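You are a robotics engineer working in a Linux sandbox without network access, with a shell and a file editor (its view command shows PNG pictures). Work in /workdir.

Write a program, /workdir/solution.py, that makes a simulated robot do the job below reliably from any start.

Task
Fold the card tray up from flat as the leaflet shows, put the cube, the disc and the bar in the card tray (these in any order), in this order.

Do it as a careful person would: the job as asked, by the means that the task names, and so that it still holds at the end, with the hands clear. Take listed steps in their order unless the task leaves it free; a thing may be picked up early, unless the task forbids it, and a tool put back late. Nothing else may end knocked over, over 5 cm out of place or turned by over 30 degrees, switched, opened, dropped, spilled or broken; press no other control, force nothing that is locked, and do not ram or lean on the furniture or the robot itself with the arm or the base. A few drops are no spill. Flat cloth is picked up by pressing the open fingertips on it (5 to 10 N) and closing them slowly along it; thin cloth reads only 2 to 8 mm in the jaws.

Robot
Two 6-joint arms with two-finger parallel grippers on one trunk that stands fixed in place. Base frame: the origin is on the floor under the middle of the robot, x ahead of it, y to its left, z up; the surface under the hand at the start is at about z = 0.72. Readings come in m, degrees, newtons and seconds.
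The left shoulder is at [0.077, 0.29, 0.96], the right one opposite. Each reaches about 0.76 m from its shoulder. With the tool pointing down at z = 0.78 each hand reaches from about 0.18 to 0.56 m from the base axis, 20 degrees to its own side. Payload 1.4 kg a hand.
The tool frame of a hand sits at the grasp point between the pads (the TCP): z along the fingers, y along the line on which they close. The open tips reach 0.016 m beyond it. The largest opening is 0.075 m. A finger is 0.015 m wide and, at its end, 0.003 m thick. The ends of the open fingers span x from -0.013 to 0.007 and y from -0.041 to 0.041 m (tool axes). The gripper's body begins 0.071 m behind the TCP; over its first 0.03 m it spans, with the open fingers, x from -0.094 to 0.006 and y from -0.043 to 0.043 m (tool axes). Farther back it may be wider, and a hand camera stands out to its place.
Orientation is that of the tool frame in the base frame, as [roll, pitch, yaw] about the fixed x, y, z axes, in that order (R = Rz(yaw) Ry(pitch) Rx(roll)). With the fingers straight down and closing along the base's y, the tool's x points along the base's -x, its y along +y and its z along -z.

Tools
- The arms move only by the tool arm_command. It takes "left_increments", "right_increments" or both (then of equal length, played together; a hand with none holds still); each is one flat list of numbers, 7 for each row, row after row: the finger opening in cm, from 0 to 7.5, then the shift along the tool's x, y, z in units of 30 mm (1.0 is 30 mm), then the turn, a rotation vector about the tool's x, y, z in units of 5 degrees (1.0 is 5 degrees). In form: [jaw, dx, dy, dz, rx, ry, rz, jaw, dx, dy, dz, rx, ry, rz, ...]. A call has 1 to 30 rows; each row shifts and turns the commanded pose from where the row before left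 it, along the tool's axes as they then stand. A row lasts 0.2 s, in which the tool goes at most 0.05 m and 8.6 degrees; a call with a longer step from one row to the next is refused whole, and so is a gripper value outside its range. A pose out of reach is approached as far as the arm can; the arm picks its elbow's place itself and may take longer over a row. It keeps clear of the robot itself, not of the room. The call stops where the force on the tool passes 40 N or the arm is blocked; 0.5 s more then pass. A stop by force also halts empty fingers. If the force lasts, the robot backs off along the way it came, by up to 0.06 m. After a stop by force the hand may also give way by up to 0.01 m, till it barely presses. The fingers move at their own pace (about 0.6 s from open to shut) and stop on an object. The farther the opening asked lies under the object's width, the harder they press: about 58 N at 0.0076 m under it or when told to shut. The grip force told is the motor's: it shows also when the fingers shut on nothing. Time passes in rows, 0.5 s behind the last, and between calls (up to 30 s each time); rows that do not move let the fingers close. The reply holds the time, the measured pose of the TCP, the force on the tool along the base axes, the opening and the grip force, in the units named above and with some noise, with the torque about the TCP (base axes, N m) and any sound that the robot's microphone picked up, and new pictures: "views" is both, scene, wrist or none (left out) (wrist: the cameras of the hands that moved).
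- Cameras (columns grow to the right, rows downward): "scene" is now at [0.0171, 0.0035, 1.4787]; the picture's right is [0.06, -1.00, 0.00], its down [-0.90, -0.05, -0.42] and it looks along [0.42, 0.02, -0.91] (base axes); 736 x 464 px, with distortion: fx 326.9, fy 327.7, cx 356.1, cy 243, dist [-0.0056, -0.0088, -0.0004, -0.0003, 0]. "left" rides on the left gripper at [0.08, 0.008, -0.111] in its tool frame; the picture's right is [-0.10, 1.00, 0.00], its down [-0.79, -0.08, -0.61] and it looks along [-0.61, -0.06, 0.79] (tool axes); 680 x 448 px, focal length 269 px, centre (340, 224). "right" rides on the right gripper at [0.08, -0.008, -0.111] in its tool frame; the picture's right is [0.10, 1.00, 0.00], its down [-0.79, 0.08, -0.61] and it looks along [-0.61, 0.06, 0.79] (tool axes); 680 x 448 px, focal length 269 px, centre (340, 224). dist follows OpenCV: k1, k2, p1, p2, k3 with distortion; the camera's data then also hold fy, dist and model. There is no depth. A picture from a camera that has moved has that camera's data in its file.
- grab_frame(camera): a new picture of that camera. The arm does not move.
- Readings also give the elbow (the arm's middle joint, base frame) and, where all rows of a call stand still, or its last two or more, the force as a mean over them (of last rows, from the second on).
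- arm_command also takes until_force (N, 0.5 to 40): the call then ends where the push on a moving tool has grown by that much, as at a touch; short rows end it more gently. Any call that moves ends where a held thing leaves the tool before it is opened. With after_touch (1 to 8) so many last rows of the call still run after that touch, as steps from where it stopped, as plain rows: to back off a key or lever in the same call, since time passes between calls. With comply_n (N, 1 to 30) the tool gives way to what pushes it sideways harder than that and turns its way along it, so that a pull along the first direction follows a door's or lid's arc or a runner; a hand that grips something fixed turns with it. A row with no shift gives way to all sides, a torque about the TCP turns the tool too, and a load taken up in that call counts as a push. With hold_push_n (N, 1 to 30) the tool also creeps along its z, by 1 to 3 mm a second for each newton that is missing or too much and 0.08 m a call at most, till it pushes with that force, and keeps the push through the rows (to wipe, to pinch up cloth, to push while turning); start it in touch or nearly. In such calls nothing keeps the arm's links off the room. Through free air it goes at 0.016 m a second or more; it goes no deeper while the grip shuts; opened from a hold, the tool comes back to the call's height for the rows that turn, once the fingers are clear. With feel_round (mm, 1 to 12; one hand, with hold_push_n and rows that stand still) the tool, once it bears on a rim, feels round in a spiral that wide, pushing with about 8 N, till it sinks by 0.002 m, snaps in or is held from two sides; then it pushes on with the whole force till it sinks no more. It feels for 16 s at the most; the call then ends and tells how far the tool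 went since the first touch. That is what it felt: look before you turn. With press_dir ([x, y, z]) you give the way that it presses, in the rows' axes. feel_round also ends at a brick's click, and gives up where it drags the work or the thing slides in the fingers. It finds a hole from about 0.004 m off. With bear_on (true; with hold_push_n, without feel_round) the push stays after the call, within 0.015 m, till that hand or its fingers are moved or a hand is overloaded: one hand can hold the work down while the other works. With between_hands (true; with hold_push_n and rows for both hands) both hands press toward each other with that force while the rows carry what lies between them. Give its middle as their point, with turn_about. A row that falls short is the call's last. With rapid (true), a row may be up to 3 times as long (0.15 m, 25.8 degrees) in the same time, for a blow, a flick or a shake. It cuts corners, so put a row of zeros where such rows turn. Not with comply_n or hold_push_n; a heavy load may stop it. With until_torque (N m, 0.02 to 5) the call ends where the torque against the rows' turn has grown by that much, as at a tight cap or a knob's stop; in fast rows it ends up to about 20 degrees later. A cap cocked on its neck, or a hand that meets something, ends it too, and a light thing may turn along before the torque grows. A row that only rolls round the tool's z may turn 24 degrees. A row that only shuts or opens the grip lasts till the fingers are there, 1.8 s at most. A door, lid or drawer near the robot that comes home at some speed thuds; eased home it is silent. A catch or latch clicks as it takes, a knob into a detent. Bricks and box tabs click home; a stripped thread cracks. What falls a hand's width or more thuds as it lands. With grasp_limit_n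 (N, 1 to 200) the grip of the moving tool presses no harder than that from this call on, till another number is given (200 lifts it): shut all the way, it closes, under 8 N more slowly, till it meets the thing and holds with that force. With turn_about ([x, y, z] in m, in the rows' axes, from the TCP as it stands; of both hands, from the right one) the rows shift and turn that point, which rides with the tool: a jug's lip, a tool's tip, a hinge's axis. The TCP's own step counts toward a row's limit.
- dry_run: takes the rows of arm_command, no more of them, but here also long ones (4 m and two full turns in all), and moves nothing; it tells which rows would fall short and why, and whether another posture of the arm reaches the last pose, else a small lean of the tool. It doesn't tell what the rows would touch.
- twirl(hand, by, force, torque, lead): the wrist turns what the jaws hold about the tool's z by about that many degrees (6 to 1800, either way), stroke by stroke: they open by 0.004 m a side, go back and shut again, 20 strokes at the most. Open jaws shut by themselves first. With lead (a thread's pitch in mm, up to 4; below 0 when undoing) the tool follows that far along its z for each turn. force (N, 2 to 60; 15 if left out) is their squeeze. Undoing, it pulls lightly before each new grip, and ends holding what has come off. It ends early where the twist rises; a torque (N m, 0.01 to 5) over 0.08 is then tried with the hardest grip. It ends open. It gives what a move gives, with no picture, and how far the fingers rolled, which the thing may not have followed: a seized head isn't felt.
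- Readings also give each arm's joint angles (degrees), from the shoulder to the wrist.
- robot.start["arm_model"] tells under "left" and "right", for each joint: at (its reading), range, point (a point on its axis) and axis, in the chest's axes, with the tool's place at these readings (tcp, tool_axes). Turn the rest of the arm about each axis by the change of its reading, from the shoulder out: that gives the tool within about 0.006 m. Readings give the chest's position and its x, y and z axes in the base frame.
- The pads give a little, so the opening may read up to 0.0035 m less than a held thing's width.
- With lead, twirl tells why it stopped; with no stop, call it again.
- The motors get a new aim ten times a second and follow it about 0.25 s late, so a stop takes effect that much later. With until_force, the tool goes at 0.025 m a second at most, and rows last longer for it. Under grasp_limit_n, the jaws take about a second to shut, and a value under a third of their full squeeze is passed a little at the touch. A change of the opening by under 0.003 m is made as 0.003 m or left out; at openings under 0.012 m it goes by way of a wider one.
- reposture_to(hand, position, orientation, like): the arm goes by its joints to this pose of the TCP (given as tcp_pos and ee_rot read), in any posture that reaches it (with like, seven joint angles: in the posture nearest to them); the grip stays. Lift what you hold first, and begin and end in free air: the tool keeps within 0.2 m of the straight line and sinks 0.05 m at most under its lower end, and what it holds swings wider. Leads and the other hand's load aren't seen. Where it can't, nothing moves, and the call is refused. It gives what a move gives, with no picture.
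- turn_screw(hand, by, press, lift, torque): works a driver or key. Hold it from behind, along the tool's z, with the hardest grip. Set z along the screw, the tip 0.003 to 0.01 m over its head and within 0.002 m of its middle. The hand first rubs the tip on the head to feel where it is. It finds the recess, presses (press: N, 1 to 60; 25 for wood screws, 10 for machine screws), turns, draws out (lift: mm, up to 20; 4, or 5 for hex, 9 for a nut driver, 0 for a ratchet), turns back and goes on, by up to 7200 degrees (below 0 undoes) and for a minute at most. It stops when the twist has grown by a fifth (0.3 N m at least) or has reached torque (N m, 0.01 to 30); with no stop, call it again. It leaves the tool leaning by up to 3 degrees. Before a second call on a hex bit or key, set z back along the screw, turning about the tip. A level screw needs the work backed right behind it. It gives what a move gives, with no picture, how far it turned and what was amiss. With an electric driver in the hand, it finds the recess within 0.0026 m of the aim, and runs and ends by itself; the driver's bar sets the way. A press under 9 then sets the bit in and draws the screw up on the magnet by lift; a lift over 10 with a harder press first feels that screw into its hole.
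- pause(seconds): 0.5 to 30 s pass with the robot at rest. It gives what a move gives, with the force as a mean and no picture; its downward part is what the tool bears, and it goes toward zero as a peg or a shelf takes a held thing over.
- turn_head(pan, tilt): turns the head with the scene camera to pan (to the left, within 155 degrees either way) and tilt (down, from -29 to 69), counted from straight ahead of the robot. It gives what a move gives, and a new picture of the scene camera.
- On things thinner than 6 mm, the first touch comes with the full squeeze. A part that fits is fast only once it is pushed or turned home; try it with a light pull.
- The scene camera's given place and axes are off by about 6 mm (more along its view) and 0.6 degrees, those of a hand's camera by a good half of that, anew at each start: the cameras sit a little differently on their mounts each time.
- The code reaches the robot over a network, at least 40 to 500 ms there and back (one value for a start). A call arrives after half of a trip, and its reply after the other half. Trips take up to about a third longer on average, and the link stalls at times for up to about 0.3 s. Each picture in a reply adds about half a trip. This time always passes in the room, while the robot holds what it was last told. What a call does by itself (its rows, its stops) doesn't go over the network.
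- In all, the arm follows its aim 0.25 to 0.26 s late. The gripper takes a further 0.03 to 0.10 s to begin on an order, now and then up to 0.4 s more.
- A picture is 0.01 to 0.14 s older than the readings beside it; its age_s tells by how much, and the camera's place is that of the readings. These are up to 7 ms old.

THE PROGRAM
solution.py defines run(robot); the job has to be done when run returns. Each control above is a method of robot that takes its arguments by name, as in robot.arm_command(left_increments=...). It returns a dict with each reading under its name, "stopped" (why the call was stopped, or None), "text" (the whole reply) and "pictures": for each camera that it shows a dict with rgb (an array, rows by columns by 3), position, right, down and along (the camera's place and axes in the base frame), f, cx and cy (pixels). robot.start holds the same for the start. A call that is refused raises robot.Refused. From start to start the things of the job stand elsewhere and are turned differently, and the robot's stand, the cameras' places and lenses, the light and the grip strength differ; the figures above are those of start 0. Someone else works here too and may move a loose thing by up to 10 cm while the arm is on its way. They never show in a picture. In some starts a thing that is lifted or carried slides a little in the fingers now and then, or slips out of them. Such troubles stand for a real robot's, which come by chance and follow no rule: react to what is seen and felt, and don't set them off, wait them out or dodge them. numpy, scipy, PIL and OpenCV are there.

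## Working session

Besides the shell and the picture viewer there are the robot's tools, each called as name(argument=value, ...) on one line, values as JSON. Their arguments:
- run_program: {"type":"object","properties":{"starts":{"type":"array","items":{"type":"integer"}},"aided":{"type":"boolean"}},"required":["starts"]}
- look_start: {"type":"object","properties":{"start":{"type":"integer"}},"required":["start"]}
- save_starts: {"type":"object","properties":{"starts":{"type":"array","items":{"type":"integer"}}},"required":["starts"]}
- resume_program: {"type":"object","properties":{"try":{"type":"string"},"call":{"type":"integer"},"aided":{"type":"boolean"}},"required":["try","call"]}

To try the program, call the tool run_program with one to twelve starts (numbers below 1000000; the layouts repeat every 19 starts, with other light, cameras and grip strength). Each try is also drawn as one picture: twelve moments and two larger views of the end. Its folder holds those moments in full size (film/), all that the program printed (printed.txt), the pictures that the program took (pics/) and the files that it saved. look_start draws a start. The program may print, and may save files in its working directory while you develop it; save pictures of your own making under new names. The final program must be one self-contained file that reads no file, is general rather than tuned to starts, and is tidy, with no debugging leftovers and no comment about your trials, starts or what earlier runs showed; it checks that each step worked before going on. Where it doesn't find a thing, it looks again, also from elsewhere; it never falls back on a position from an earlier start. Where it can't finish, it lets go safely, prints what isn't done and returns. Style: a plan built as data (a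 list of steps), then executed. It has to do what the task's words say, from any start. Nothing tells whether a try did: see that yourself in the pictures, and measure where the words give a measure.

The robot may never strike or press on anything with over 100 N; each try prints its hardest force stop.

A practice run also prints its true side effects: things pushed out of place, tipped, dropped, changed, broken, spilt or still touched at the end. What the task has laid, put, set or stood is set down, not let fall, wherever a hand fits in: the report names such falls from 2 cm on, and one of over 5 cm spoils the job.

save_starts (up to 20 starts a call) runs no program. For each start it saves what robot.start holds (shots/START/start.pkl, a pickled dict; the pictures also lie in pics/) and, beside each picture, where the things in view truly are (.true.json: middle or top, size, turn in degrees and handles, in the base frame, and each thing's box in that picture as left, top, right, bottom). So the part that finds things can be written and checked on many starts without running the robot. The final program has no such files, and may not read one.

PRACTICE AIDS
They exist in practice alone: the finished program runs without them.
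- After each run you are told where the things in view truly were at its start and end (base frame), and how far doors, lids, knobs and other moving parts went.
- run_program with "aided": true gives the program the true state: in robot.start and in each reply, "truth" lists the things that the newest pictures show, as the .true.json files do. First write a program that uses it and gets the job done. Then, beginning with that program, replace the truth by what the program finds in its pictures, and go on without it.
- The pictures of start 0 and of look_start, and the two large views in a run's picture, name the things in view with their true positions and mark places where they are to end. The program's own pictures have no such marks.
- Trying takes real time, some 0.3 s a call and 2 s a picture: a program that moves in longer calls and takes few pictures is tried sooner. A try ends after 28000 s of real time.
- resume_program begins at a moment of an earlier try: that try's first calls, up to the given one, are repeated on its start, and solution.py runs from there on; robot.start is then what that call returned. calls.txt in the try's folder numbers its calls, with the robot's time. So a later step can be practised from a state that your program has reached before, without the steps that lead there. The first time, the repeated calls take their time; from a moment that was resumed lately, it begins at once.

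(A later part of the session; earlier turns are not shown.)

```bash
cd /workdir/dev; cat f6_*.py
```

```text
# ---------------------------------------------------------------------------------------------------- the folds
# Each fold is a list of stops in the tray's frame; those at an end are written for the end at +x.
# A crease springs back to about 0.6 of the angle that it is held at, so each is taken well past square.

SQUARE = 82                                         # a wall that rests at this angle is creased enough
CLOSED = 75                                         # an end rests above this angle only if its tabs hold it


def on_wall(side, x, radius, angle):
    return np.array([x, side * (SIDE + radius * cos(angle)), CARD / 2 + radius * sin(angle)])


def along_wall(side, angle, axes):
    """The tool's axes with the fingers parallel to a long wall at this angle."""
    return rx(side * (angle - 90)) @ axes


def pinch_stops(side, x, y, axes):
    """Makes stops for the inner fingertip at a place on the base, with the hand rolled inward."""
    inner = -side * int(np.sign(axes[1, 1]))
    return lambda z, roll, gap, **more: Stop((x, side * y, z), rx(side * roll) @ axes, gap, inner, **more)


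def pry(side, angle, x, axes):
    """Pins the base with one fingertip, pinches the wall's edge with the other and rolls the hand."""
    at, near = (pinch_stops(side, x, SIDE - y, axes) for y in (11, 8))
    wide, sure = WALL * cos(angle) + 18, np.interp(angle, (3, 11), (15, 27))
    rolls = [*np.linspace(-3, sure, 2 + int(sure / 10)), sure + 4, sure + 8]
    return [at(85, -3, wide), at(12 + angle, -3, wide, pace=14, rest=1, settle=True), at(-3, -3, wide, pace=4, press=25),
            *[near(-3, roll, wide - 12, pace=7, press=25, squeeze=10, wait=12 * (roll >= sure)) for roll in rolls],
            near(1, rolls[-1], 72, rest=3), at(15, rolls[-1], 72), at(85, 0, 72)]


def erect(side, angle, x, axes):
    """Slides a finger under the pried wall, grips its faces and turns it over."""
    scoop, outer = np.clip(angle + 35, 59, 85), side * int(np.sign(axes[1, 1]))
    under = np.maximum(on_wall(side, x, 25, angle) + (0, side * 21 * sin(scoop), 1.5 - 21 * cos(scoop)), (-np.inf, -np.inf, 3))
    beside, R = under + (0, side * 10, 0), along_wall(side, scoop, axes)

    def at(radius, angle, gap=CARD, **more):
        return Stop(on_wall(side, x, radius, angle), along_wall(side, angle, axes), gap, **more)

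    return [Stop(beside - 95 * R[:, 2], R, 40, outer), Stop(beside + 4 * UP, R, 40, outer, pace=12, rest=1, settle=True),
            Stop(under, R, 20, outer, pace=4, rest=1), at(25, scoop, grip=FIRM, pace=4, rest=3),
            *[at(31, a, grip=FIRM, pace=15, press=10, wait=15 * (a == 122)) for a in (90, 106, 122, 98, 74)],
            at(31, 74, 40, rest=3), at(90, 74, 40)]


def take_wall(side, angle, x, axes):
    """The stops above a standing wall, around it and gripping it."""
    around = Stop(on_wall(side, x, 26, angle), along_wall(side, angle, axes), 36, pace=12)
    return (replace(around, place=on_wall(side, x, 95, angle), pace=22), replace(around, rest=1, settle=True),
            replace(around, gap=CARD, grip=FIRM, rest=4))


def crease(side, angle, x, axes, angles=(98, 114, 130, 146, 126, 106)):
    """Grips the standing wall and holds it far over for a while."""
    def at(radius, angle, gap=CARD, **more):
        return Stop(on_wall(side, x, radius, angle), along_wall(side, angle, axes), gap, **more)

    return [*take_wall(side, angle, x, axes), *[at(23, a, grip=FIRM, pace=15, wait=30 * (a > 140)) for a in (*angles, 87)],
            at(24, 87, 40, rest=3), at(90, 87, 40)]


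def straighten(side, angle, x, axes):
    """Brings back a creased wall that has been pushed outward."""
    return crease(side, angle, x, axes, (96, 96))


def pitch(side, angle, x, axes):
    """Stands the tray on its end panel, which bends that panel's crease, and sets it down again."""
    (above, around, gripping), hinge = take_wall(side, angle, x, axes), np.array([END_CREASES['outer'], 0, 0])
    tipped = [replace(gripping.moved(hinge - ry(tip) @ hinge + UP * tip / 40, ry(tip)), rest=int(tip in (0, 68)))
              for tip in (17, 34, 51, 68, 51, 34, 17, 0)]
    return [above, around, gripping, *tipped, replace(around, rest=3, settle=False), above]


def swing_ear(side, wall, angle, heading, tilt):
    """Grips an ear lightly and swings it in about its crease."""
    radius = 44 if heading else 38

    def at(angle, gap=CARD, z=28, lean=88, **more):
        upright = rx(side * (lean - 90))
        place = upright @ (radius * cos(angle), -side * radius * sin(angle), z) + (EAR, side * SIDE, CARD / 2)
        return Stop(place, upright @ tool(heading - side * max(angle, 8), tilt), gap, **more)

    return [at(angle, 36, 100, wall), at(angle, 36, lean=wall, pace=12, rest=1, settle=True),
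            at(max(angle, 8), grip=12, pace=5, rest=4),
            *[at(a, grip=12, pace=19, wait=30 * (a == 152)) for a in (*range(32, 153, 24), 132, 112, 90) if a > angle],
            at(90, 30, rest=3), at(90, 30, 100)]


def roll_over(angles, heading, tilt):
    """Raises the end panel, rolls it over the ears with the leading finger and pinches its tabs into their slots."""
    lead, outer = int(sin(heading)), angles[0]

    def at(x, z, roll, gap, finger=lead, **more):
        return Stop((x, -5 * lead, z), ry(roll) @ tool(heading, tilt), gap, finger, **more)

    if sum(angles[1:]) < 45:
        behind = 116 + 112 * cos(outer)
        stops = [at(behind, 130, 20, 12), at(behind, 111 * sin(outer) - 30, 20, 12, pace=15, rest=1, settle=True)]
        stops += [at(102 + 109 * cos(a), 111 * sin(a) - np.interp(a, (30, 90), (30, 20)), 20, 12, pace=9)
                  for a in np.linspace(outer, 90, 5)]
        stops += [at(92, 91, 20, 40, pace=6), at(83, 89, 20, 40, pace=5), at(75, 84, 20, 40, pace=5), at(69, 77, 20, 40, pace=5),
                  at(66, 68, 20, 46, pace=5), at(65, 59, 20, 48, pace=5)]
    else:                                           # it has sprung back: the other finger raises it, and the top is creased anew
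        behind = 112 + 53 * cos(outer)
        stops = [at(behind, 110, 34, 60, -lead), at(behind, 42 * sin(outer), 34, 60, -lead, pace=12, rest=1, settle=True)]
        stops += [at(97 + 48 * cos(a), 3 + 44 * sin(a), 34, 60, -lead, pace=7) for a in np.linspace(outer, 90, 4)]
        stops += [at(97, 54, 34, 15, -lead, pace=4, rest=2), at(97, 36, 34, 15, -lead, pace=3, rest=2, wait=5),
                  at(97, 46, 34, 15, -lead, pace=4), at(97, 40, 25, 44, -lead, pace=4)]
    stops += [at(64, 50, 15, 47, pace=7), at(66, 41, 10, 44, pace=7), at(68, 24, 4, 38, pace=5), at(68, 9, 0, 34, pace=5, rest=1),
              at(95, 13, 0, 9, 0, grip=35, pace=2.2, rest=3, wait=10, centre=True)]
    for gap in (7.8, 7, 8.4, 6, 7.5):               # a light pinch holds the tabs over their slots and draws them down
        stops += [at(95, 18, 0, 14, 0, rest=4, until_click=True), at(95, 18, 0, gap, 0, rest=4, until_click=True),
                  at(95, 5, 0, gap, 0, pace=1.3, rest=1, wait=1, until_click=True)]
    return stops + [at(95, 10, 0, 35, 0, rest=4), at(95, 85, 0, 35, 0), *lock(heading, tilt)]


def lock(heading, tilt):
    """Presses on the rolled end, in its middle and over its inner wall, so that the tabs go home."""
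    def at(x, z, **more):
        return Stop((x, -3 * sin(heading), z), tool(heading, tilt), 0, grip=FIRM, **more)

    return [at(94, 95, rest=2), at(94, 66, rest=2, settle=True), at(94, 47, pace=4, rest=2, press=25), at(94, 66, pace=10),
            at(91, 66, rest=1, settle=True), at(91, 47, pace=4, rest=2, press=25), at(91, 100)]


def hold(x, heading, tilt):
    """Holds the tray down with open fingers."""
    at = partial(Stop, R=tool(heading, tilt), gap=40)
    return [at((x, 0, 130)), at((x, 0, 14), pace=15, rest=1, settle=True), at((x, 0, 2), pace=3, press=20)]


@dataclass
class Work:
    """A piece of work on the tray, with the ways to do it in the order of preference."""
    folds: list                 # lists of stops for the working hand
    outcomes: list              # the angles that it may leave; first the wanted ones
    holds: tuple = ((),)        # lists of stops for the other hand, if that has to hold the tray
    mark: tuple = None          # the mark that it is to earn for the tray


def at_end(end, ways):
    return [[stop.moved(0, rz(90 - 90 * end)) for stop in stops] for stops in ways]


def stances(tilts, xs=(0, 30, -30, 60, -60)):
    return [(x, tool(heading, tilt)) for tilt, x, heading in product(tilts, xs, (180, 0))]


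def between(tray, crease, wanted):
    """The outcomes from the wanted angle of a crease back to its present one."""
    now = tray.angles[crease]
    return [{crease: angle} for angle in np.linspace(wanted, now, 2 + int(abs(wanted - now) / 25))]


def wall_work(tray, side):
    angle, square = tray.angles['wall', side], straighten if ('square', side) in tray.marks else crease
    fold, result = (pry, angle + 13) if angle < 21 else (erect, 72) if angle < 57 else (square, 87)
    folds = [fold(side, angle, *stance) for stance in stances((5, 13, 21, 29))]
    return Work(folds, between(tray, ('wall', side), result), mark=('square', side))


def ear_work(tray, end, side):
    ear = ('ear', end, side)
    folds = [swing_ear(side * end, tray.angles['wall', side], min(tray.angles[ear], 60), heading, tilt)
             for tilt, heading in product((10, 18, 26), (180, 0))]
    holds = [hold(-132, heading, tilt) for tilt, heading in product((24, 34), (40, -40, 10, -10, 70, -70))]
    return Work(at_end(end, folds), between(tray, ear, 90), at_end(end, holds), ear)


def pitch_work(tray, end):
    leans = (180, -20), (0, 20), (0, 32), (180, -9), (0, 44)
    folds = [pitch(side * end, tray.angles['wall', side], x, tool(*lean)) for lean, x, side in product(leans, (60, 40), SIGNS)]
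    return Work(at_end(end, folds), between(tray, ('outer', end), 31))


def end_work(tray, end):
    creases = [(name, end) for name in END_CREASES]
    fold = lock if tray.angles['outer', end] > CLOSED else partial(roll_over, [tray.angles[c] for c in creases])
    folds = [fold(heading, tilt) for tilt, heading in product((12, 20, 28), (90, -90))]
    holds = [hold(-55, heading, tilt) for tilt, heading in product((29, 22), (20, -20, 0, 40, -40))]
    outcomes = [dict(zip(creases, angles)) for angles in ((90, 90, 90), (52, 56, 37), (50, 3, 3), (31, 0, 0))]
    return Work(at_end(end, folds), outcomes, at_end(end, holds), ('locked', end))


# Each stage gives the works of its kind that can come next, the most urgent first; it is done when there are none.

def wall_stage(tray, least):
    sides = [side for side in SIGNS if tray.angles['wall', side] < least]
    sides.sort(key=lambda side: (not 4 < tray.angles['wall', side] < 57, ('square', side) in tray.marks))
    return [wall_work(tray, side) for side in sides]


def ear_stage(tray):
    return [ear_work(tray, end, side) for end, side in product(SIGNS, SIGNS)
            if ('ear', end, side) not in tray.fixed() and tray.angles['top', end] < 30]


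def end_stage(tray):
    ends = [end for end in SIGNS if ('locked', end) not in tray.marks]
    return (wall_stage(tray, 79) or ear_stage(tray) or [end_work(tray, end) for end in ends if tray.angles['outer', end] > 20]
            or [pitch_work(tray, end) for end in ends])


STAGES = {'stand the long walls up': partial(wall_stage, least=57),
          'crease the long walls square': partial(wall_stage, least=SQUARE),
          'swing the ears in': ear_stage,
          'roll the ends over and lock their tabs': end_stage}


def ahead(stage, tray, work):
    """This work and those that would follow it from its stage on, if each turns out as wanted."""
    stages = list(STAGES.values())
    while work:
        yield work
        tray = tray.changed(0, work.outcomes[0])
        tray = tray.marked(work.mark) if min(work.outcomes[0].values()) > SQUARE else tray
        work = next((work for later in stages[stages.index(stage):] for work in later(tray)), None)


# ---------------------------------------------------------------------------------------------------- the grips
# A grip is three stops in a thing's frame: above it, around or just over it, and holding it.

def pressing(x, R):
    """A hold by friction, to slide the flat blank along; it cannot turn it."""
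    at = partial(Stop, R=R, gap=70)
    return at((x, 0, 75)), at((x, 0, 11), pace=12, rest=1), at((x, 0, 0), pace=4, press=14)


def tray_grips(tray):
    walls = [(side, tray.angles['wall', side]) for side in SIGNS if tray.angles['wall', side] > 50]
    holds = [take_wall(*wall, *stance)
             for stance, wall in product(stances((10, 22, 34), (0, 35, -35)) + stances((0, 15, 30, 42), (55, -55)), walls)]
    slides = [pressing(x, tool(heading, tilt)) for tilt, x, heading in product((5, 20), (0, 40, -40), range(0, 360, 45))]
    return holds + slides * (len(walls) < 2)


def part_grip(part, heading, tilt, spin=0, along=0, play=24):
    """The more the hand leans, the higher it takes the part, so that its camera clears the table."""
    height = np.interp(tilt, (51, 56), (part.size[2] / 3 - 0.5, part.size[2] - 7))
    around = Stop(rz(heading) @ (tilt / 5 - 4, 0, 0) + (along, 0, height), tool(heading, tilt) @ rz(spin),
                  min(part.size[1] + play, OPEN), pace=10)
    return (replace(around, place=around.place + UP * 65, pace=22), replace(around, rest=1, settle=tilt < 52),
            replace(around, gap=part.size[1], grip=FIRM, rest=5))


def part_grips(part):
    askew = [0] if isinstance(part, Disc) else [0, 15, -15]
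    return [part_grip(part, heading + off, tilt)
            for tilt, off, heading in product((0, 12, 24, 34, 44, 51), askew, range(0, 360, max(part.period, 30)))]


def far_grips(part):
    """Grips at the end of the arms' reach, by which a part may turn in the fingers; they only serve to fetch it nearer."""
    headings = sorted(range(0, 360, 5), key=lambda heading: abs(wrap(heading, part.period)))
    if not isinstance(part, Bar):
        return [part_grip(part, heading, tilt, play=OPEN) for tilt, heading in product((44, 51, 55), headings)]
    leans = (44, 0, 22), (51, 0, 24), (55, 0, 26), (57, 25, 28), (57, -25, 28), (60, 25, 30), (60, -25, 30)
    return [part_grip(part, heading, tilt, spin, -along * np.sign(cos(heading)), 24 if spin else 40)
            for (tilt, spin, along), heading in product(leans, headings) if abs(wrap(heading, 180)) <= 45]


def carry(grip, start, goal, lift, sunk=0):
    """The stops, in the world's frame, that take a thing from one pose, where it may seem sunk, to another."""
    above, around, holding = grip
    if holding.press:                               # the soft arm trails its aim while it drags
        goal = goal + 0.014 * unit((goal - start) * (1, 1, 0))
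    poses = np.linspace(start, goal, 2 + int(max(norm(goal[:2] - start[:2]) / 0.04, abs(goal[2] - start[2]) / 20)))

    def at(stop, pose, z=0, **more):
        return replace(stop.moved((*pose[:2] * 1000, z), rz(pose[2])), **more)

    return [*[at(stop, start, -sunk) for stop in grip],
            *[at(holding, pose, lift, pace=13 if lift else 7, rest=0) for pose in poses],
            at(holding, goal, lift / 5, pace=13, rest=0), at(holding, goal, pace=4, rest=1),
            at(around, goal, rest=3, settle=False), at(above, goal)]
```

```bash
cd /workdir/dev; cat f8_*.py; cat x4.py; cat dh.py
```

```text
# ---------------------------------------------------------------------------------------------------- the job

HEAD_POSES = ((-12, 58), (-22, 64), (0, 52))        # pan and tilt
SLOTS = {Bar: ((0,), (0, -12, 12)), Cube: ((49, -49), (0, -12, 12)), Disc: ((49, -49), (0, -12, 12))}      # x and y in the tray
ANY_SLOT = range(-56, 57, 8), range(-24, 25, 12)


class Job:
    """What is known of the things on the table, and the actions that change them."""

    def __init__(self, robot):
        self.hands = Hands(robot)
        self.arms = self.hands.arms[::-1]
        self.table = self.tray = self.leaflet = None
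        self.parts, self.placed, self.clicks = {}, set(), defaultdict(list)
        self.tries, self.mishaps = Counter(), Counter()
        self.calibrated, self.head_poses = False, cycle(HEAD_POSES)

    def around(self, *ignored):
        """The boxes that hold the things on the table, apart from those named."""
        return boxes_of(thing for thing in (self.leaflet, self.tray, *self.parts.values()) if thing and thing not in ignored)

    def away(self):
        return [arm for arm in self.arms if norm(arm.aim - PARKED[arm.hand]) > 0.1]

    def park(self, busy=None):
        for arm in sorted(set(self.away()) - {busy}, key=lambda arm: -arm.tip(arm.q)[0][2]):
            self.hands.travel(arm, PARKED[arm.hand], OPEN, self.around())

    def let_go(self):
        for arm in sorted(self.away(), key=lambda arm: arm is not self.hands.mover):
            with suppress(Trouble):
                self.hands.withdraw(arm)

    # ------------------------------------------------------------------------------------------------ looking

    def turn_head(self):
        pan, tilt = next(self.head_poses)
        self.hands.call('turn_head', pan=pan, tilt=tilt)

    def survey(self):
        """Finds the table, the flat blank, the leaflet and the parts."""
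        for arm in self.away():
            self.hands.travel(arm, np.r_[arm.aim[0], PARKED[arm.hand][1:]], OPEN, [])
        self.park()
        self.turn_head()
        scene = self.hands.view('scene')
        self.table = table_top(scene)
        self.leaflet = locate(scene, scene.paper(), Leaflet((*self.table.middle, -135)), 0.35, np.arange(-60, 61, 5))[0]
        blank, quality = fit_tray([scene], Tray((*self.table.middle, -135)), [{}], 0.35, np.arange(-88, 90, 4))
        if quality < 0.45:
            raise Trouble('the blank is not to be seen')
        self.tray = blank
        self.find_parts(scene)

    def find_parts(self, view, kinds=PARTS):
        """Notes where the view shows these parts on the table."""
        free = cv2.erode(view.outline(self.table)[0], np.ones((3, 3))) * view.without(boxes_of([self.leaflet, self.tray]))
        guesses = [kind((*self.table.middle, 0)) for kind in kinds if kind not in self.placed]
        while guesses:
            finds = [locate(view, view.part(guess) * free, guess, self.table.span, np.arange(0, guess.period, 15))
                     for guess in guesses]
            part, score = max(finds, key=lambda pair: pair[1])
            if score < 0.55:
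                break
            self.parts[type(part)], free = part, free * view.without(part.boxes())
            guesses = [guess for guess in guesses if guess.name != part.name]

    def calibrate(self):
        """Shows the blank to each hand's camera from many sides, and fits the errors of the arms and cameras to it."""
        shots, tips = [(self.hands.cameras['scene'], self.hands.view('scene'), self.tray)], []
        for arm in self.arms:
            aims, _, seen = viewpoints(arm, self.tray.points(), self.around())
            aims, picks, points = aims[seen > 0.6 * seen.max(initial=0)], [PARKED[arm.hand]], []
            for _ in range(min(8, len(aims))):
                picks.append(aims[norm((aims[:, None] - picks) * (2, 1, 1, 1, 1, 0.5)).min(1).argmax()])
            for aim in sorted(picks[1:], key=lambda aim: aim[5]):
                with suppress(Trouble):
                    self.hands.travel(arm, aim, OPEN, self.around())
                view = self.hands.view(arm.hand)
                shots.append((arm, view, locate(view, view.card(), self.tray, 0.05, np.arange(-12, 13, 4))[0]))
                points.append([fingertip(view.light, guess) for guess in arm.fingertips(view, arm.errors)])
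            points = [pair for pair in points if all(point is not None for point in pair)]
            tips += [(arm, view, np.median(points, 0))] if points else []
            self.park()
        before = self.tray
        self.look()
        if norm(self.tray.points() - before.points()).max() > 0.005:
            raise Trouble('the blank was moved meanwhile')
        for reach in (14, 5):
            edges = [(carrier, view, trace(view, blank, reach)) for carrier, view, blank in shots]
            self.tray, misses = calibrate([edge for edge in edges if len(edge[2][0]) > 20], tips, self.tray)
            for carrier, view, _ in shots:
                view.pos, view.R = carrier.camera(view, carrier.errors)
            shots = [(carrier, view, self.tray) for carrier, view, _ in shots]
        if len(misses) < 9 or np.median(misses) > 1:
            raise Trouble('the pictures of the blank do not agree')
        self.calibrated, self.table = True, table_top(shots[0][1])
        self.leaflet = climb(fitness(shots[0][1], shots[0][1].paper()), self.leaflet)
        self.find_parts(shots[0][1])

    def gaze(self, arm, points, frame=None):
        """A list with a hand camera's view of the points, if the arm can get one; with a frame, from over its x axis."""
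        aims, eyes, seen = viewpoints(arm, points, self.around())
        if not len(aims):
            return []
        aside = np.abs(frame.local(eyes)[:, 1]) / 200 if frame else norm(eyes - points.mean(0))
        self.hands.travel(arm, aims[np.argmax(seen - aside - norm(aims - arm.aim) / 1000)], OPEN, self.around())
        return [self.hands.view(arm.hand)]

    def look(self, arms=(), outcomes=({},)):
        """Measures the tray's place and creases anew, in views of these hands' cameras and of the scene camera."""
        corners = np.concatenate([np.arange(len(Tray.FLAT)), *[CARRIED[crease] for crease in outcomes[0]] * 3])
        views = []
        for arms, span, turn in ((arms, 0.05, 15), ((), 0.25, 88), (self.arms, 0.25, 88)):
            for arm in arms:
                views += self.gaze(arm, self.tray.points()[corners], self.tray.frame)
                self.park()
            self.park()
            scene = self.hands.view('scene')
            tray, quality = fit_tray(views + [scene], self.tray, outcomes, span, np.arange(-turn, turn + 1, 5))
            if quality > 0.5:
                self.note_tray(tray)
                self.check_parts(scene)
                return self.find_parts(scene)
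        raise Trouble('the tray is not to be seen')

    def note_tray(self, tray):
        """An end counts as locked if it stands closed after it was pressed, and has clicked twice or was pressed again."""
        for kind in self.placed:
            part = self.parts[kind]
            place = tray.frame.world(self.tray.frame.local(part.frame.origin))
            self.parts[kind] = kind((*place[:2], part.frame.yaw + tray.frame.yaw - self.tray.frame.yaw))
        closed = [('locked', end) for end in SIGNS if tray.angles['outer', end] > CLOSED and not self.mishaps['locked', end]]
        self.tray = tray.marked(*[('square', side) for side in SIGNS if tray.angles['wall', side] > SQUARE],
                                *[mark for mark in closed if len(self.clicks[mark]) + self.tries[mark] > 2])

    def check_parts(self, view):
        """A part stays counted as put in only while it is seen in the tray."""
        for kind in sorted(self.placed, key=PARTS.index):
            self.note_part(kind, self.spot(view, self.parts[kind]))
            if not self.inside(self.parts.get(kind)):
                self.placed.remove(kind)

    def note_part(self, kind, seen):
        if seen:
            self.parts[kind] = seen
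        else:
            self.parts.pop(kind, None)

    def left_out(self):
        return [kind for kind in PARTS if kind not in self.placed]

    def seek(self, kind):
        """Searches the table and the tray for a part: with the scene camera turned anew, then with the hands' cameras."""
        def views():
            self.turn_head()
            self.look()
            yield self.hands.view('scene')
            middle, corners = np.r_[self.table.middle, TABLE], self.table.points()
            for arm, place in product(self.arms, (self.tray.frame.origin, *(corners[::len(corners) // 5 or 1] + middle) / 2)):
                self.park(arm)
                yield from self.gaze(arm, place + cuboid(0.1, 0.1, 0))

        for view in views():
            self.find_parts(view, [kind] * (kind not in self.parts))
            if kind not in self.parts:
                seen = self.spot(view, kind(self.tray.frame.pose), 0.09)
                self.note_part(kind, self.inside(seen) and seen)
            if kind in self.parts:
                return

    def spot(self, view, part, span=0.04):
        """The part as a view shows it near its expected place, or None."""
        others = [self.parts[kind] for kind in self.placed - {type(part)}]
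        walls = [box for box in self.tray.boxes()[1:] if box.divides(view.pos, part.face().mean(0))]
        evidence = view.part(part) * view.without(boxes_of(others) + walls)
        seen, score = locate(view, evidence, part, span, np.arange(-part.period / 2, part.period / 2, 7.5))
        if score > 0.55:
            return seen.changed(UP * (part.frame.yaw - seen.frame.yaw)) if isinstance(part, Disc) else seen

    def inside(self, part):
        return bool(part) and np.all(np.abs(self.tray.frame.local(part.frame.origin)[:2]) < (90, 58))

    def approach(self, arm, stop, thing):
        """Brings a hand to its first stop over a thing."""
        self.hands.travel(arm, arm.solve(*placed([stop], thing.frame))[0][0], 0 if stop.grip else stop.gap, self.around())

    def check_tray(self, arm):
        """Makes sure, from the hand that is about to touch it, that the tray is still in its place."""
        view = self.hands.view(arm.hand)
        score = fitness(view, view.card())
        if score(self.tray) < 0.9 * score(climb(score, self.tray, sizes=(32, 16, 8))):
            raise Trouble('the tray is not where it was')

    # ------------------------------------------------------------------------------------------------ working

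    @contextmanager
    def watching(self, arms, outcomes=({},)):
        """Looks at the tray after an action, also if that was broken off."""
        try:
            yield
        except Trouble:
            self.let_go()
            self.park()
            self.look(arms, outcomes)
            raise
        self.look(arms, outcomes)

    def fold(self, stage):
        """Does one of the stage's works, unless the tray first has to be moved to where there is room for it."""
        boxes, works = self.around(self.tray), stage(self.tray)
        way = first(self.way(work, boxes) for work in works)
        cramped = clearance(self.tray.frame.world(self.tray.cloud()), self.leaflet.boxes()) < 7
        plans = (self.plan_tray(ahead(stage, self.tray, work), margin) for margin in (10, 5) for work in works)
        move = (cramped or not way) and first(plans)
        if move:
            self.move_tray(*move)
        elif way:
            self.do(*way)
        else:
            self.look(self.arms[:1])
            raise Trouble('there is no room to go on')

    def way(self, work, boxes):
        """How to do a work on the tray where it lies, or None. After two mishaps in a row the next ways come first."""
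        skip = self.mishaps[work.mark] // 2 * len(work.folds) // 3 % len(work.folds)
        work = replace(work, folds=work.folds[skip:] + work.folds[:skip])
        fold, k, held = choose(self.arms, work, self.tray.frame.pose[None], boxes, 3)[0]
        return (work, self.arms[k], work.folds[fold], work.holds[held]) if fold >= 0 else None

    def do(self, work, arm, stops, holding):
        holder, self.hands.heard = self.hands.other(arm), self.clicks[work.mark]
        self.tray.marks -= {work.mark}
        self.mishaps[work.mark] += 1
        with self.watching([arm], work.outcomes):
            if holding:
                self.approach(holder, holding[0], self.tray)
                self.check_tray(holder)
                self.hands.follow(holder, self.tray.frame, holding[1:])
                slid = holder.tip(holder.q)[0] - self.tray.frame.world(holding[-1].place)
                self.tray = self.tray.changed(slid * (1, 1, 0))
            self.approach(arm, stops[0], self.tray)
            if not holding:
                self.check_tray(arm)
            self.tries[work.mark] += 1
            self.hands.follow(arm, self.tray.frame, stops[1:])
            self.mishaps[work.mark] = 0
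            if work.mark in Tray.CREASES:           # an ear is hard to see, but it was felt in the grip all the way
                self.tray = self.tray.marked(work.mark)
            if holding:
                self.hands.follow(holder, self.tray.frame, holding[:1])
                self.hands.travel(holder, PARKED[holder.hand], OPEN, self.around())

    def plan_tray(self, works, margin):
        """A move of the tray to where as many as may be of these works can be done in turn, or None."""
        boxes, grips = self.around(self.tray), tray_grips(self.tray)
        places = grid(*TRAY_AREA, self.tray.frame.yaw + np.arange(0, 1 if grips[0][2].press else 360, 10))
        frames, prospects = Frame(places), []
        gaps = clearance(frames.world(self.tray.cloud()), boxes)
        free = (self.table.inside(frames.world(FOOTPRINT)).min(1) > 0) & (gaps > 5 + margin)
        goals, costs = places[free], np.maximum(1 - gaps[free] / 35, 0)
        for work in works:
            choice = choose(self.arms, work, goals, boxes, margin)[:, 0]
            if not np.any(choice >= 0):
                break
            goals, costs = goals[choice >= 0], (costs + choice / len(work.folds))[choice >= 0]
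            prospects.append((goals, costs))
        return first(find_move(self.arms, self.tray, grips, *prospect, places[free], boxes, (40, 75))
                     for prospect in reversed(prospects))

    def move_tray(self, arm, grip, goal, lift):
        with self.watching([arm]):
            self.approach(arm, grip[0], self.tray)
            self.check_tray(arm)
            self.hands.follow(arm, WORLD, carry(grip, self.tray.frame.pose, goal, lift)[1:])
            self.tray = self.tray.changed(goal - self.tray.frame.pose)

    def plan_part(self, part, boxes, xs, ys):
        """A move of the part to one of these places in the tray, or from the table to where it is better reached, or None."""
        cloud = part.cloud()
        spots = grid(xs, ys, [yaw for yaw in range(0, 360, 15) if np.abs(cloud @ rz(yaw)[0]).max() < 24])
        goals = self.tray.frame.world(spots) * (1, 1, 0) + (spots + self.tray.frame.yaw) * UP
        fits, costs = clearance(Frame(goals).world(cloud), boxes) > 9, np.abs(spots[:, 1]) / 60
        stations = part.frame.pose + grid(*[np.arange(-0.24, 0.25, 0.03)] * 2, np.arange(-90, 91, 30))
        points = Frame(stations).world(cloud)
        free = (self.table.inside(points).min(1) > 20) & (clearance(points, self.around(part)) > 40) & (not self.inside(part))
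        grips, fetching = part_grips(part), far_grips(part)
        return find_move(self.arms, part, grips, goals[fits], costs[fits], stations[free], boxes, (68,), fetching)

    def put(self, kind):
        """Takes a part into the tray, or a stage nearer to it."""
        if kind not in self.parts:
            self.seek(kind)
        for _ in range(5):
            if kind not in self.parts:
                raise Trouble(f'the {kind.name} is not to be seen')
            part = self.parts[kind]
            boxes = self.around(part, self.tray) + self.tray.boxes()[1:]
            move = self.plan_part(part, boxes, *SLOTS[kind]) or not self.inside(part) and self.plan_part(part, boxes, *ANY_SLOT)
            if not move and self.inside(part):
                return self.placed.add(kind)
            if not move:
                del self.parts[kind]
                raise Trouble(f'the {kind.name} cannot be reached')
            arm, grip, goal, lift = move
            self.park(arm)
            self.approach(arm, grip[0], part)
            view = self.hands.view(arm.hand)
            seen = self.spot(view, part)
            seen, sunk = gauge(view, seen) if seen else (None, 0)
            self.note_part(kind, seen)
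            off = norm(seen.points() - part.points()).max() if seen else np.inf
            if off < 0.008 or off < 0.025 and can_carry(arm, grip, seen.frame.pose, goal, lift, boxes):
                break
        else:
            raise Trouble(f'the {kind.name} does not stay in its place')
        stops = carry(grip, seen.frame.pose, goal, lift, sunk)
        self.note_part(kind, None)
        with self.watching([]):
            self.hands.follow(arm, WORLD, stops[:-4])
            try:
                if self.inside(kind(goal)):
                    self.check_tray(arm)
            except Trouble:
                self.hands.follow(arm, WORLD, carry(grip, goal, seen.frame.pose, lift)[3:])
                raise
            self.hands.follow(arm, WORLD, stops[-4:])
            self.parts[kind] = kind(goal)
            self.placed |= {kind} if self.inside(kind(goal)) else set()


# ---------------------------------------------------------------------------------------------------- the plan

@dataclass
class Step:
    aim: str
    done: callable              # tells of the job whether the aim is reached
    act: callable               # brings the job a move nearer to it
    moves: int                  # how many of these it may take


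def folding(aim, moves):
    return Step(aim, lambda job: not STAGES[aim](job.tray), partial(Job.fold, stage=STAGES[aim]), moves)


def putting(kind):
    return Step(f'put the {kind.name} in the tray', lambda job: kind in job.placed, partial(Job.put, kind=kind), 12)


PLAN = [Step('find the blank', lambda job: job.tray, Job.survey, 4),
        Step('learn where the hands truly are', lambda job: job.calibrated, Job.calibrate, 3),
        folding('stand the long walls up', 36),
        folding('crease the long walls square', 12),
        folding('swing the ears in', 20),
        folding('roll the ends over and lock their tabs', 24),
        *[putting(kind) for kind in PARTS],
        Step('see that all three lie in the tray', lambda job: not job.left_out(), lambda job: job.put(job.left_out()[0]), 6)]


def carry_out(job, plan):
    """Takes the steps in order; gives those that are left undone."""
    for number, step in enumerate(plan):
        for _ in range(step.moves):
            if step.done(job):
                break
            try:
                step.act(job)
            except (Trouble, ValueError, LookupError, RuntimeError) as trouble:
                print(f'{step.aim}: {trouble}')
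                job.let_go()
                with suppress(Trouble):
                    job.park()
        if not step.done(job):
            return plan[number:]
    return []


def run(robot):
    undone = carry_out(Job(robot), PLAN)
    print('Not done: ' + '; '.join(step.aim for step in undone) if undone else 'The tray is folded and holds the three parts.')
def dragging(part, heading, tilt, spin, gap=10):
    """A hold by friction on a part's top, with the hand laid as flat as its camera allows."""
    top = rz(heading) @ (part.size[2] * 0.7 - 20, 0, 0) + UP * part.size[2]
    at = partial(Stop, R=tool(heading, tilt) @ rz(spin), gap=gap)
    return (Stop(top + rz(heading) @ (-55, 0, 45), tool(heading, 46), 50), at(top + 11 * UP, pace=12, rest=1, settle=True),
            at(top - 2 * UP, pace=4, press=12))
def experiment(job):
    H = job.hands; K = H.robot.known
    for kind, hand, spin, pull in ((Disc, 'left', 45, 0.06), (Cube, 'right', -45, 0.06)):
        arm = H.cameras[hand]; job.park(arm); H.view('scene'); c = np.array(K[kind.name]['centre'])
        part = kind((c[0] - 0.012, c[1], K[kind.name]['yaw'])); heading = atan2(*(c - arm.chain.foot)[1::-1])
        grip = dragging(part, heading - part.frame.yaw, 64, spin)
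        job.approach(arm, grip[0], part); view = H.view(hand); seen = job.spot(view, part); print(kind.name, c, 'spot', seen and seen.frame.pose * 1000)
        seen, sunk = gauge(view, seen or part); print('gauge', seen.frame.pose * 1000, sunk)
        goal = seen.frame.pose - pull * np.array([cos(heading), sin(heading), 0])
        stops = carry(grip, seen.frame.pose, goal, 0, sunk)
        H.follow(arm, WORLD, stops[:3]); H.view(hand); print('pressed', K[kind.name])
        try: H.follow(arm, WORLD, stops[2:])
        except Trouble as t: print('T', t); job.let_go()
        job.park(); H.view('scene'); print('after', K[kind.name], 'goal', goal * 1000); say(kind.name, c, K[kind.name]['centre'], K[kind.name]['tilt'])


# ======================================================================== dev harness
import pickle, time, traceback, os
np.set_printoptions(precision=1, suppress=True, linewidth=200)
RESUME, UNTIL, ACTS, VERBOSE = None, 99, 999, False
class Halt(Exception): pass
say, TRACE, SUMMARY = print, open('trace.txt', 'w'), []
def print(*a):
    say(*a, file=TRACE, flush=True); s = ' '.join(map(str, a))
    if any(s.startswith(p.aim + ':') for p in PLAN): SUMMARY.append(f"{JOB.hands.robot.n}:{s.split()[0]}:{s.split(': ', 1)[1][4:44]}")
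    elif s.startswith(('UNDONE', 'halt', 'Traceback')) or 'File' in s: SUMMARY.append(s)
class Spy:
    def __init__(s, robot, state):
        s.r, s.Refused, s.log = robot, robot.Refused, []
        s.start = state['start'] if state else dict(robot.start)
        s.n, s.known = (state['n'], state['known']) if state else (0, {})
        s.t = robot.start['time_s']; s.note(robot.start)
    def note(s, o):
        if o.get('pictures') and 'truth' in o: s.known.update({t['name']: t for t in o['truth']})
        s.t = o.get('time_s', s.t)
    def __getattr__(s, name):
        def f(**kw):
            if VERBOSE and name == 'arm_command': kw['views'] = VERBOSE
            o = getattr(s.r, name)(**kw); s.n += 1; s.note(o)
            s.log.append((s.n, name, kw, {k: bool(v) if k == 'pictures' else v for k, v in o.items()}))
            for line in o['text'].split('\n'):
                if not line.startswith(('left_', 'right_', 'chest', 'head', 'time', 'left joints', 'right joints', 'truth', 'stops so far')) and line.strip() not in ('', 'taken'): print(f'   [{s.n}]', line[:150])
            return o
        return f
def short(c): return c[0][0] + ''.join('+' if k > 0 else '-' for k in c[1:])
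def true_angles(job):
    K = job.hands.robot.known
    if 'card tray' not in K: return {}
    f = 1 if abs(wrap(K['card tray']['yaw'] - job.tray.frame.yaw)) < 90 else -1
    E, S = {f: 'right', -f: 'left'}, {f: 'back', -f: 'front'}
    name = lambda c: f'{S[c[1]]} wall' if c[0] == 'wall' else f'{E[c[1]]} {S[c[2]]} ear' if c[0] == 'ear' else E[c[1]] + {'outer': ' outer wall', 'top': ' wall top', 'inner': ' inner wall'}[c[0]]
    return {c: K.get('card tray ' + name(c), {'now': np.nan})['now'] for c in Tray.CREASES}
def report(job):
    if not job.tray: return ''
    K, T, t = job.hands.robot.known, true_angles(job), job.tray
    s = f'({t.frame.pose[0]:.3f},{t.frame.pose[1]:.3f},{wrap(t.frame.yaw):.0f})'
    if T: s += f" err {(t.frame.pose[:2] - K['card tray']['centre'][:2]) * 1000} {wrap(t.frame.yaw - K['card tray']['yaw'], 180):.0f}"
    old = getattr(job, 'shown', {}); job.shown = {c: (a, T.get(c, a)) for c, a in t.angles.items()}
    for c, (a, b) in reversed(job.shown.items()):
        if max(abs(a - old.get(c, (0, 0))[0]), abs(b - old.get(c, (0, 0))[1])) > 2.5: s += f' {short(c)} {a:.0f}' + (f'/{b:.0f}' if T else '')
        else: job.shown[c] = old.get(c, (0, 0))
    return s
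def parts_report(job):
    K = job.hands.robot.known
    return ' '.join(f"{k.name}{'*' * (k in job.placed)} " + (f"{(p.frame.pose[:2] - K[k.name]['centre'][:2]) * 1000}{wrap(p.frame.yaw - K[k.name]['yaw'] - 90, k.period):.0f}" if k.name in K else str(p.frame.pose * (1000, 1000, 1))) for k, p in job.parts.items())
def save_state(job):
    spy = job.hands.robot
    d = dict(start=spy.start, n=spy.n, known=spy.known, head=dict(job.hands.cameras['scene'].__dict__),
             arms=[{k: v for k, v in a.__dict__.items() if k not in ('chain', 'neighbour')} for a in job.hands.arms],
             table=job.table and job.table.points()[:, :2], tray=job.tray and (job.tray.frame.pose, job.tray.angles), marks=job.tray and job.tray.marks, leaflet=job.leaflet and job.leaflet.frame.pose,
             parts={k.name: p.frame.pose for k, p in job.parts.items()}, placed=[k.name for k in job.placed],
             rest={k: v for k, v in job.__dict__.items() if k not in ('hands', 'arms', 'table', 'tray', 'leaflet', 'parts', 'placed', 'head_poses', 'shown')})
    pickle.dump(d, open(f'state_{spy.n}.pkl', 'wb'))
def load_state(job, d):
    job.hands.cameras['scene'].__dict__.update(d['head'])
    for a, v in zip(job.hands.arms, d['arms']): a.__dict__.update(v)
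    if d['tray']: job.table, job.tray, job.leaflet = Table(d['table']), Tray(*d['tray']), Leaflet(d['leaflet'])
    if d['tray']: job.tray = job.tray.marked(*d.get('marks', d['rest'].get('marks', ())))
    job.parts = {k: k(d['parts'][k.name]) for k in PARTS if k.name in d['parts']}; job.placed = {k for k in PARTS if k.name in d['placed']}
    job.__dict__.update({k: v for k, v in d['rest'].items() if k != 'clicks' or 'marks' in d['rest'] or 'marks' in d})
def pack(view): return {k: v.astype(np.float16) if k in ('hue', 'light', 'open') else v for k, v in view.__dict__.items()}
_fit_tray, _follow, FITS, NOTES = fit_tray, Hands.follow, [], []
def fit_tray(views, tray, outcomes, span, yaws):
    out = _fit_tray(views, tray, outcomes, span, yaws); NOTES.append(f'q{out[1]:.2f}')
    pickle.dump(dict(views=[pack(v) for v in views], tray=(tray.frame.pose, tray.angles), marks=tray.marks, outcomes=outcomes, span=span, yaws=yaws,
                     out=(out[0].frame.pose, out[0].angles, out[1]), truth=JOB.tray and true_angles(JOB), known=JOB.hands.robot.known), open(f'fit_{JOB.hands.robot.n}.pkl', 'wb'))
    return out
def follow(self, arm, frame, stops):
    if len(stops) > 1:
        R = stops[0].R
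        NOTES.append(f'{arm.hand[0]}{len(stops)}@{self.robot.n}')
    _follow(self, arm, frame, stops)
Hands.follow = follow
def wrapped(step):
    def act(job):
        global ACTS
        if ACTS <= 0: raise Halt
        ACTS -= 1
        try: step.act(job)
        finally:
            print(f"{job.hands.robot.n} t{job.hands.robot.t:.0f} {step.aim.split()[0]} {' '.join(NOTES)} {report(job)} {parts_report(job) if step.aim.split()[0] in ('put', 'find', 'learn') else ''}"); NOTES.clear()
            if not job.away(): save_state(job)
    return replace(step, act=act)
def run(robot):
    global JOB
    state = RESUME and pickle.load(open('/workdir/runs/' + RESUME, 'rb'))
    if state: open('resumed.txt', 'w').write(RESUME)
    spy = Spy(robot, state); JOB = job = Job(spy)
    if state: load_state(job, state); report(job) if job.tray else 0
    try:
        if 'experiment' in globals(): return experiment(job)
        undone = carry_out(job, [wrapped(s) for s in PLAN[state['step'] if state and 'step' in state else FIRST:UNTIL]])
        print('UNDONE', [s.aim for s in undone][:1], 'clicks', {k: len(v) for k, v in job.clicks.items() if v})
    except Halt: print('halt')
    except Exception: print(traceback.format_exc()[-900:])
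    finally: pickle.dump(spy.log, open('log.pkl', 'wb')); say(' | '.join(SUMMARY)[-700:], f'calls {spy.n} t {spy.t:.0f}')
FIRST = 0
```

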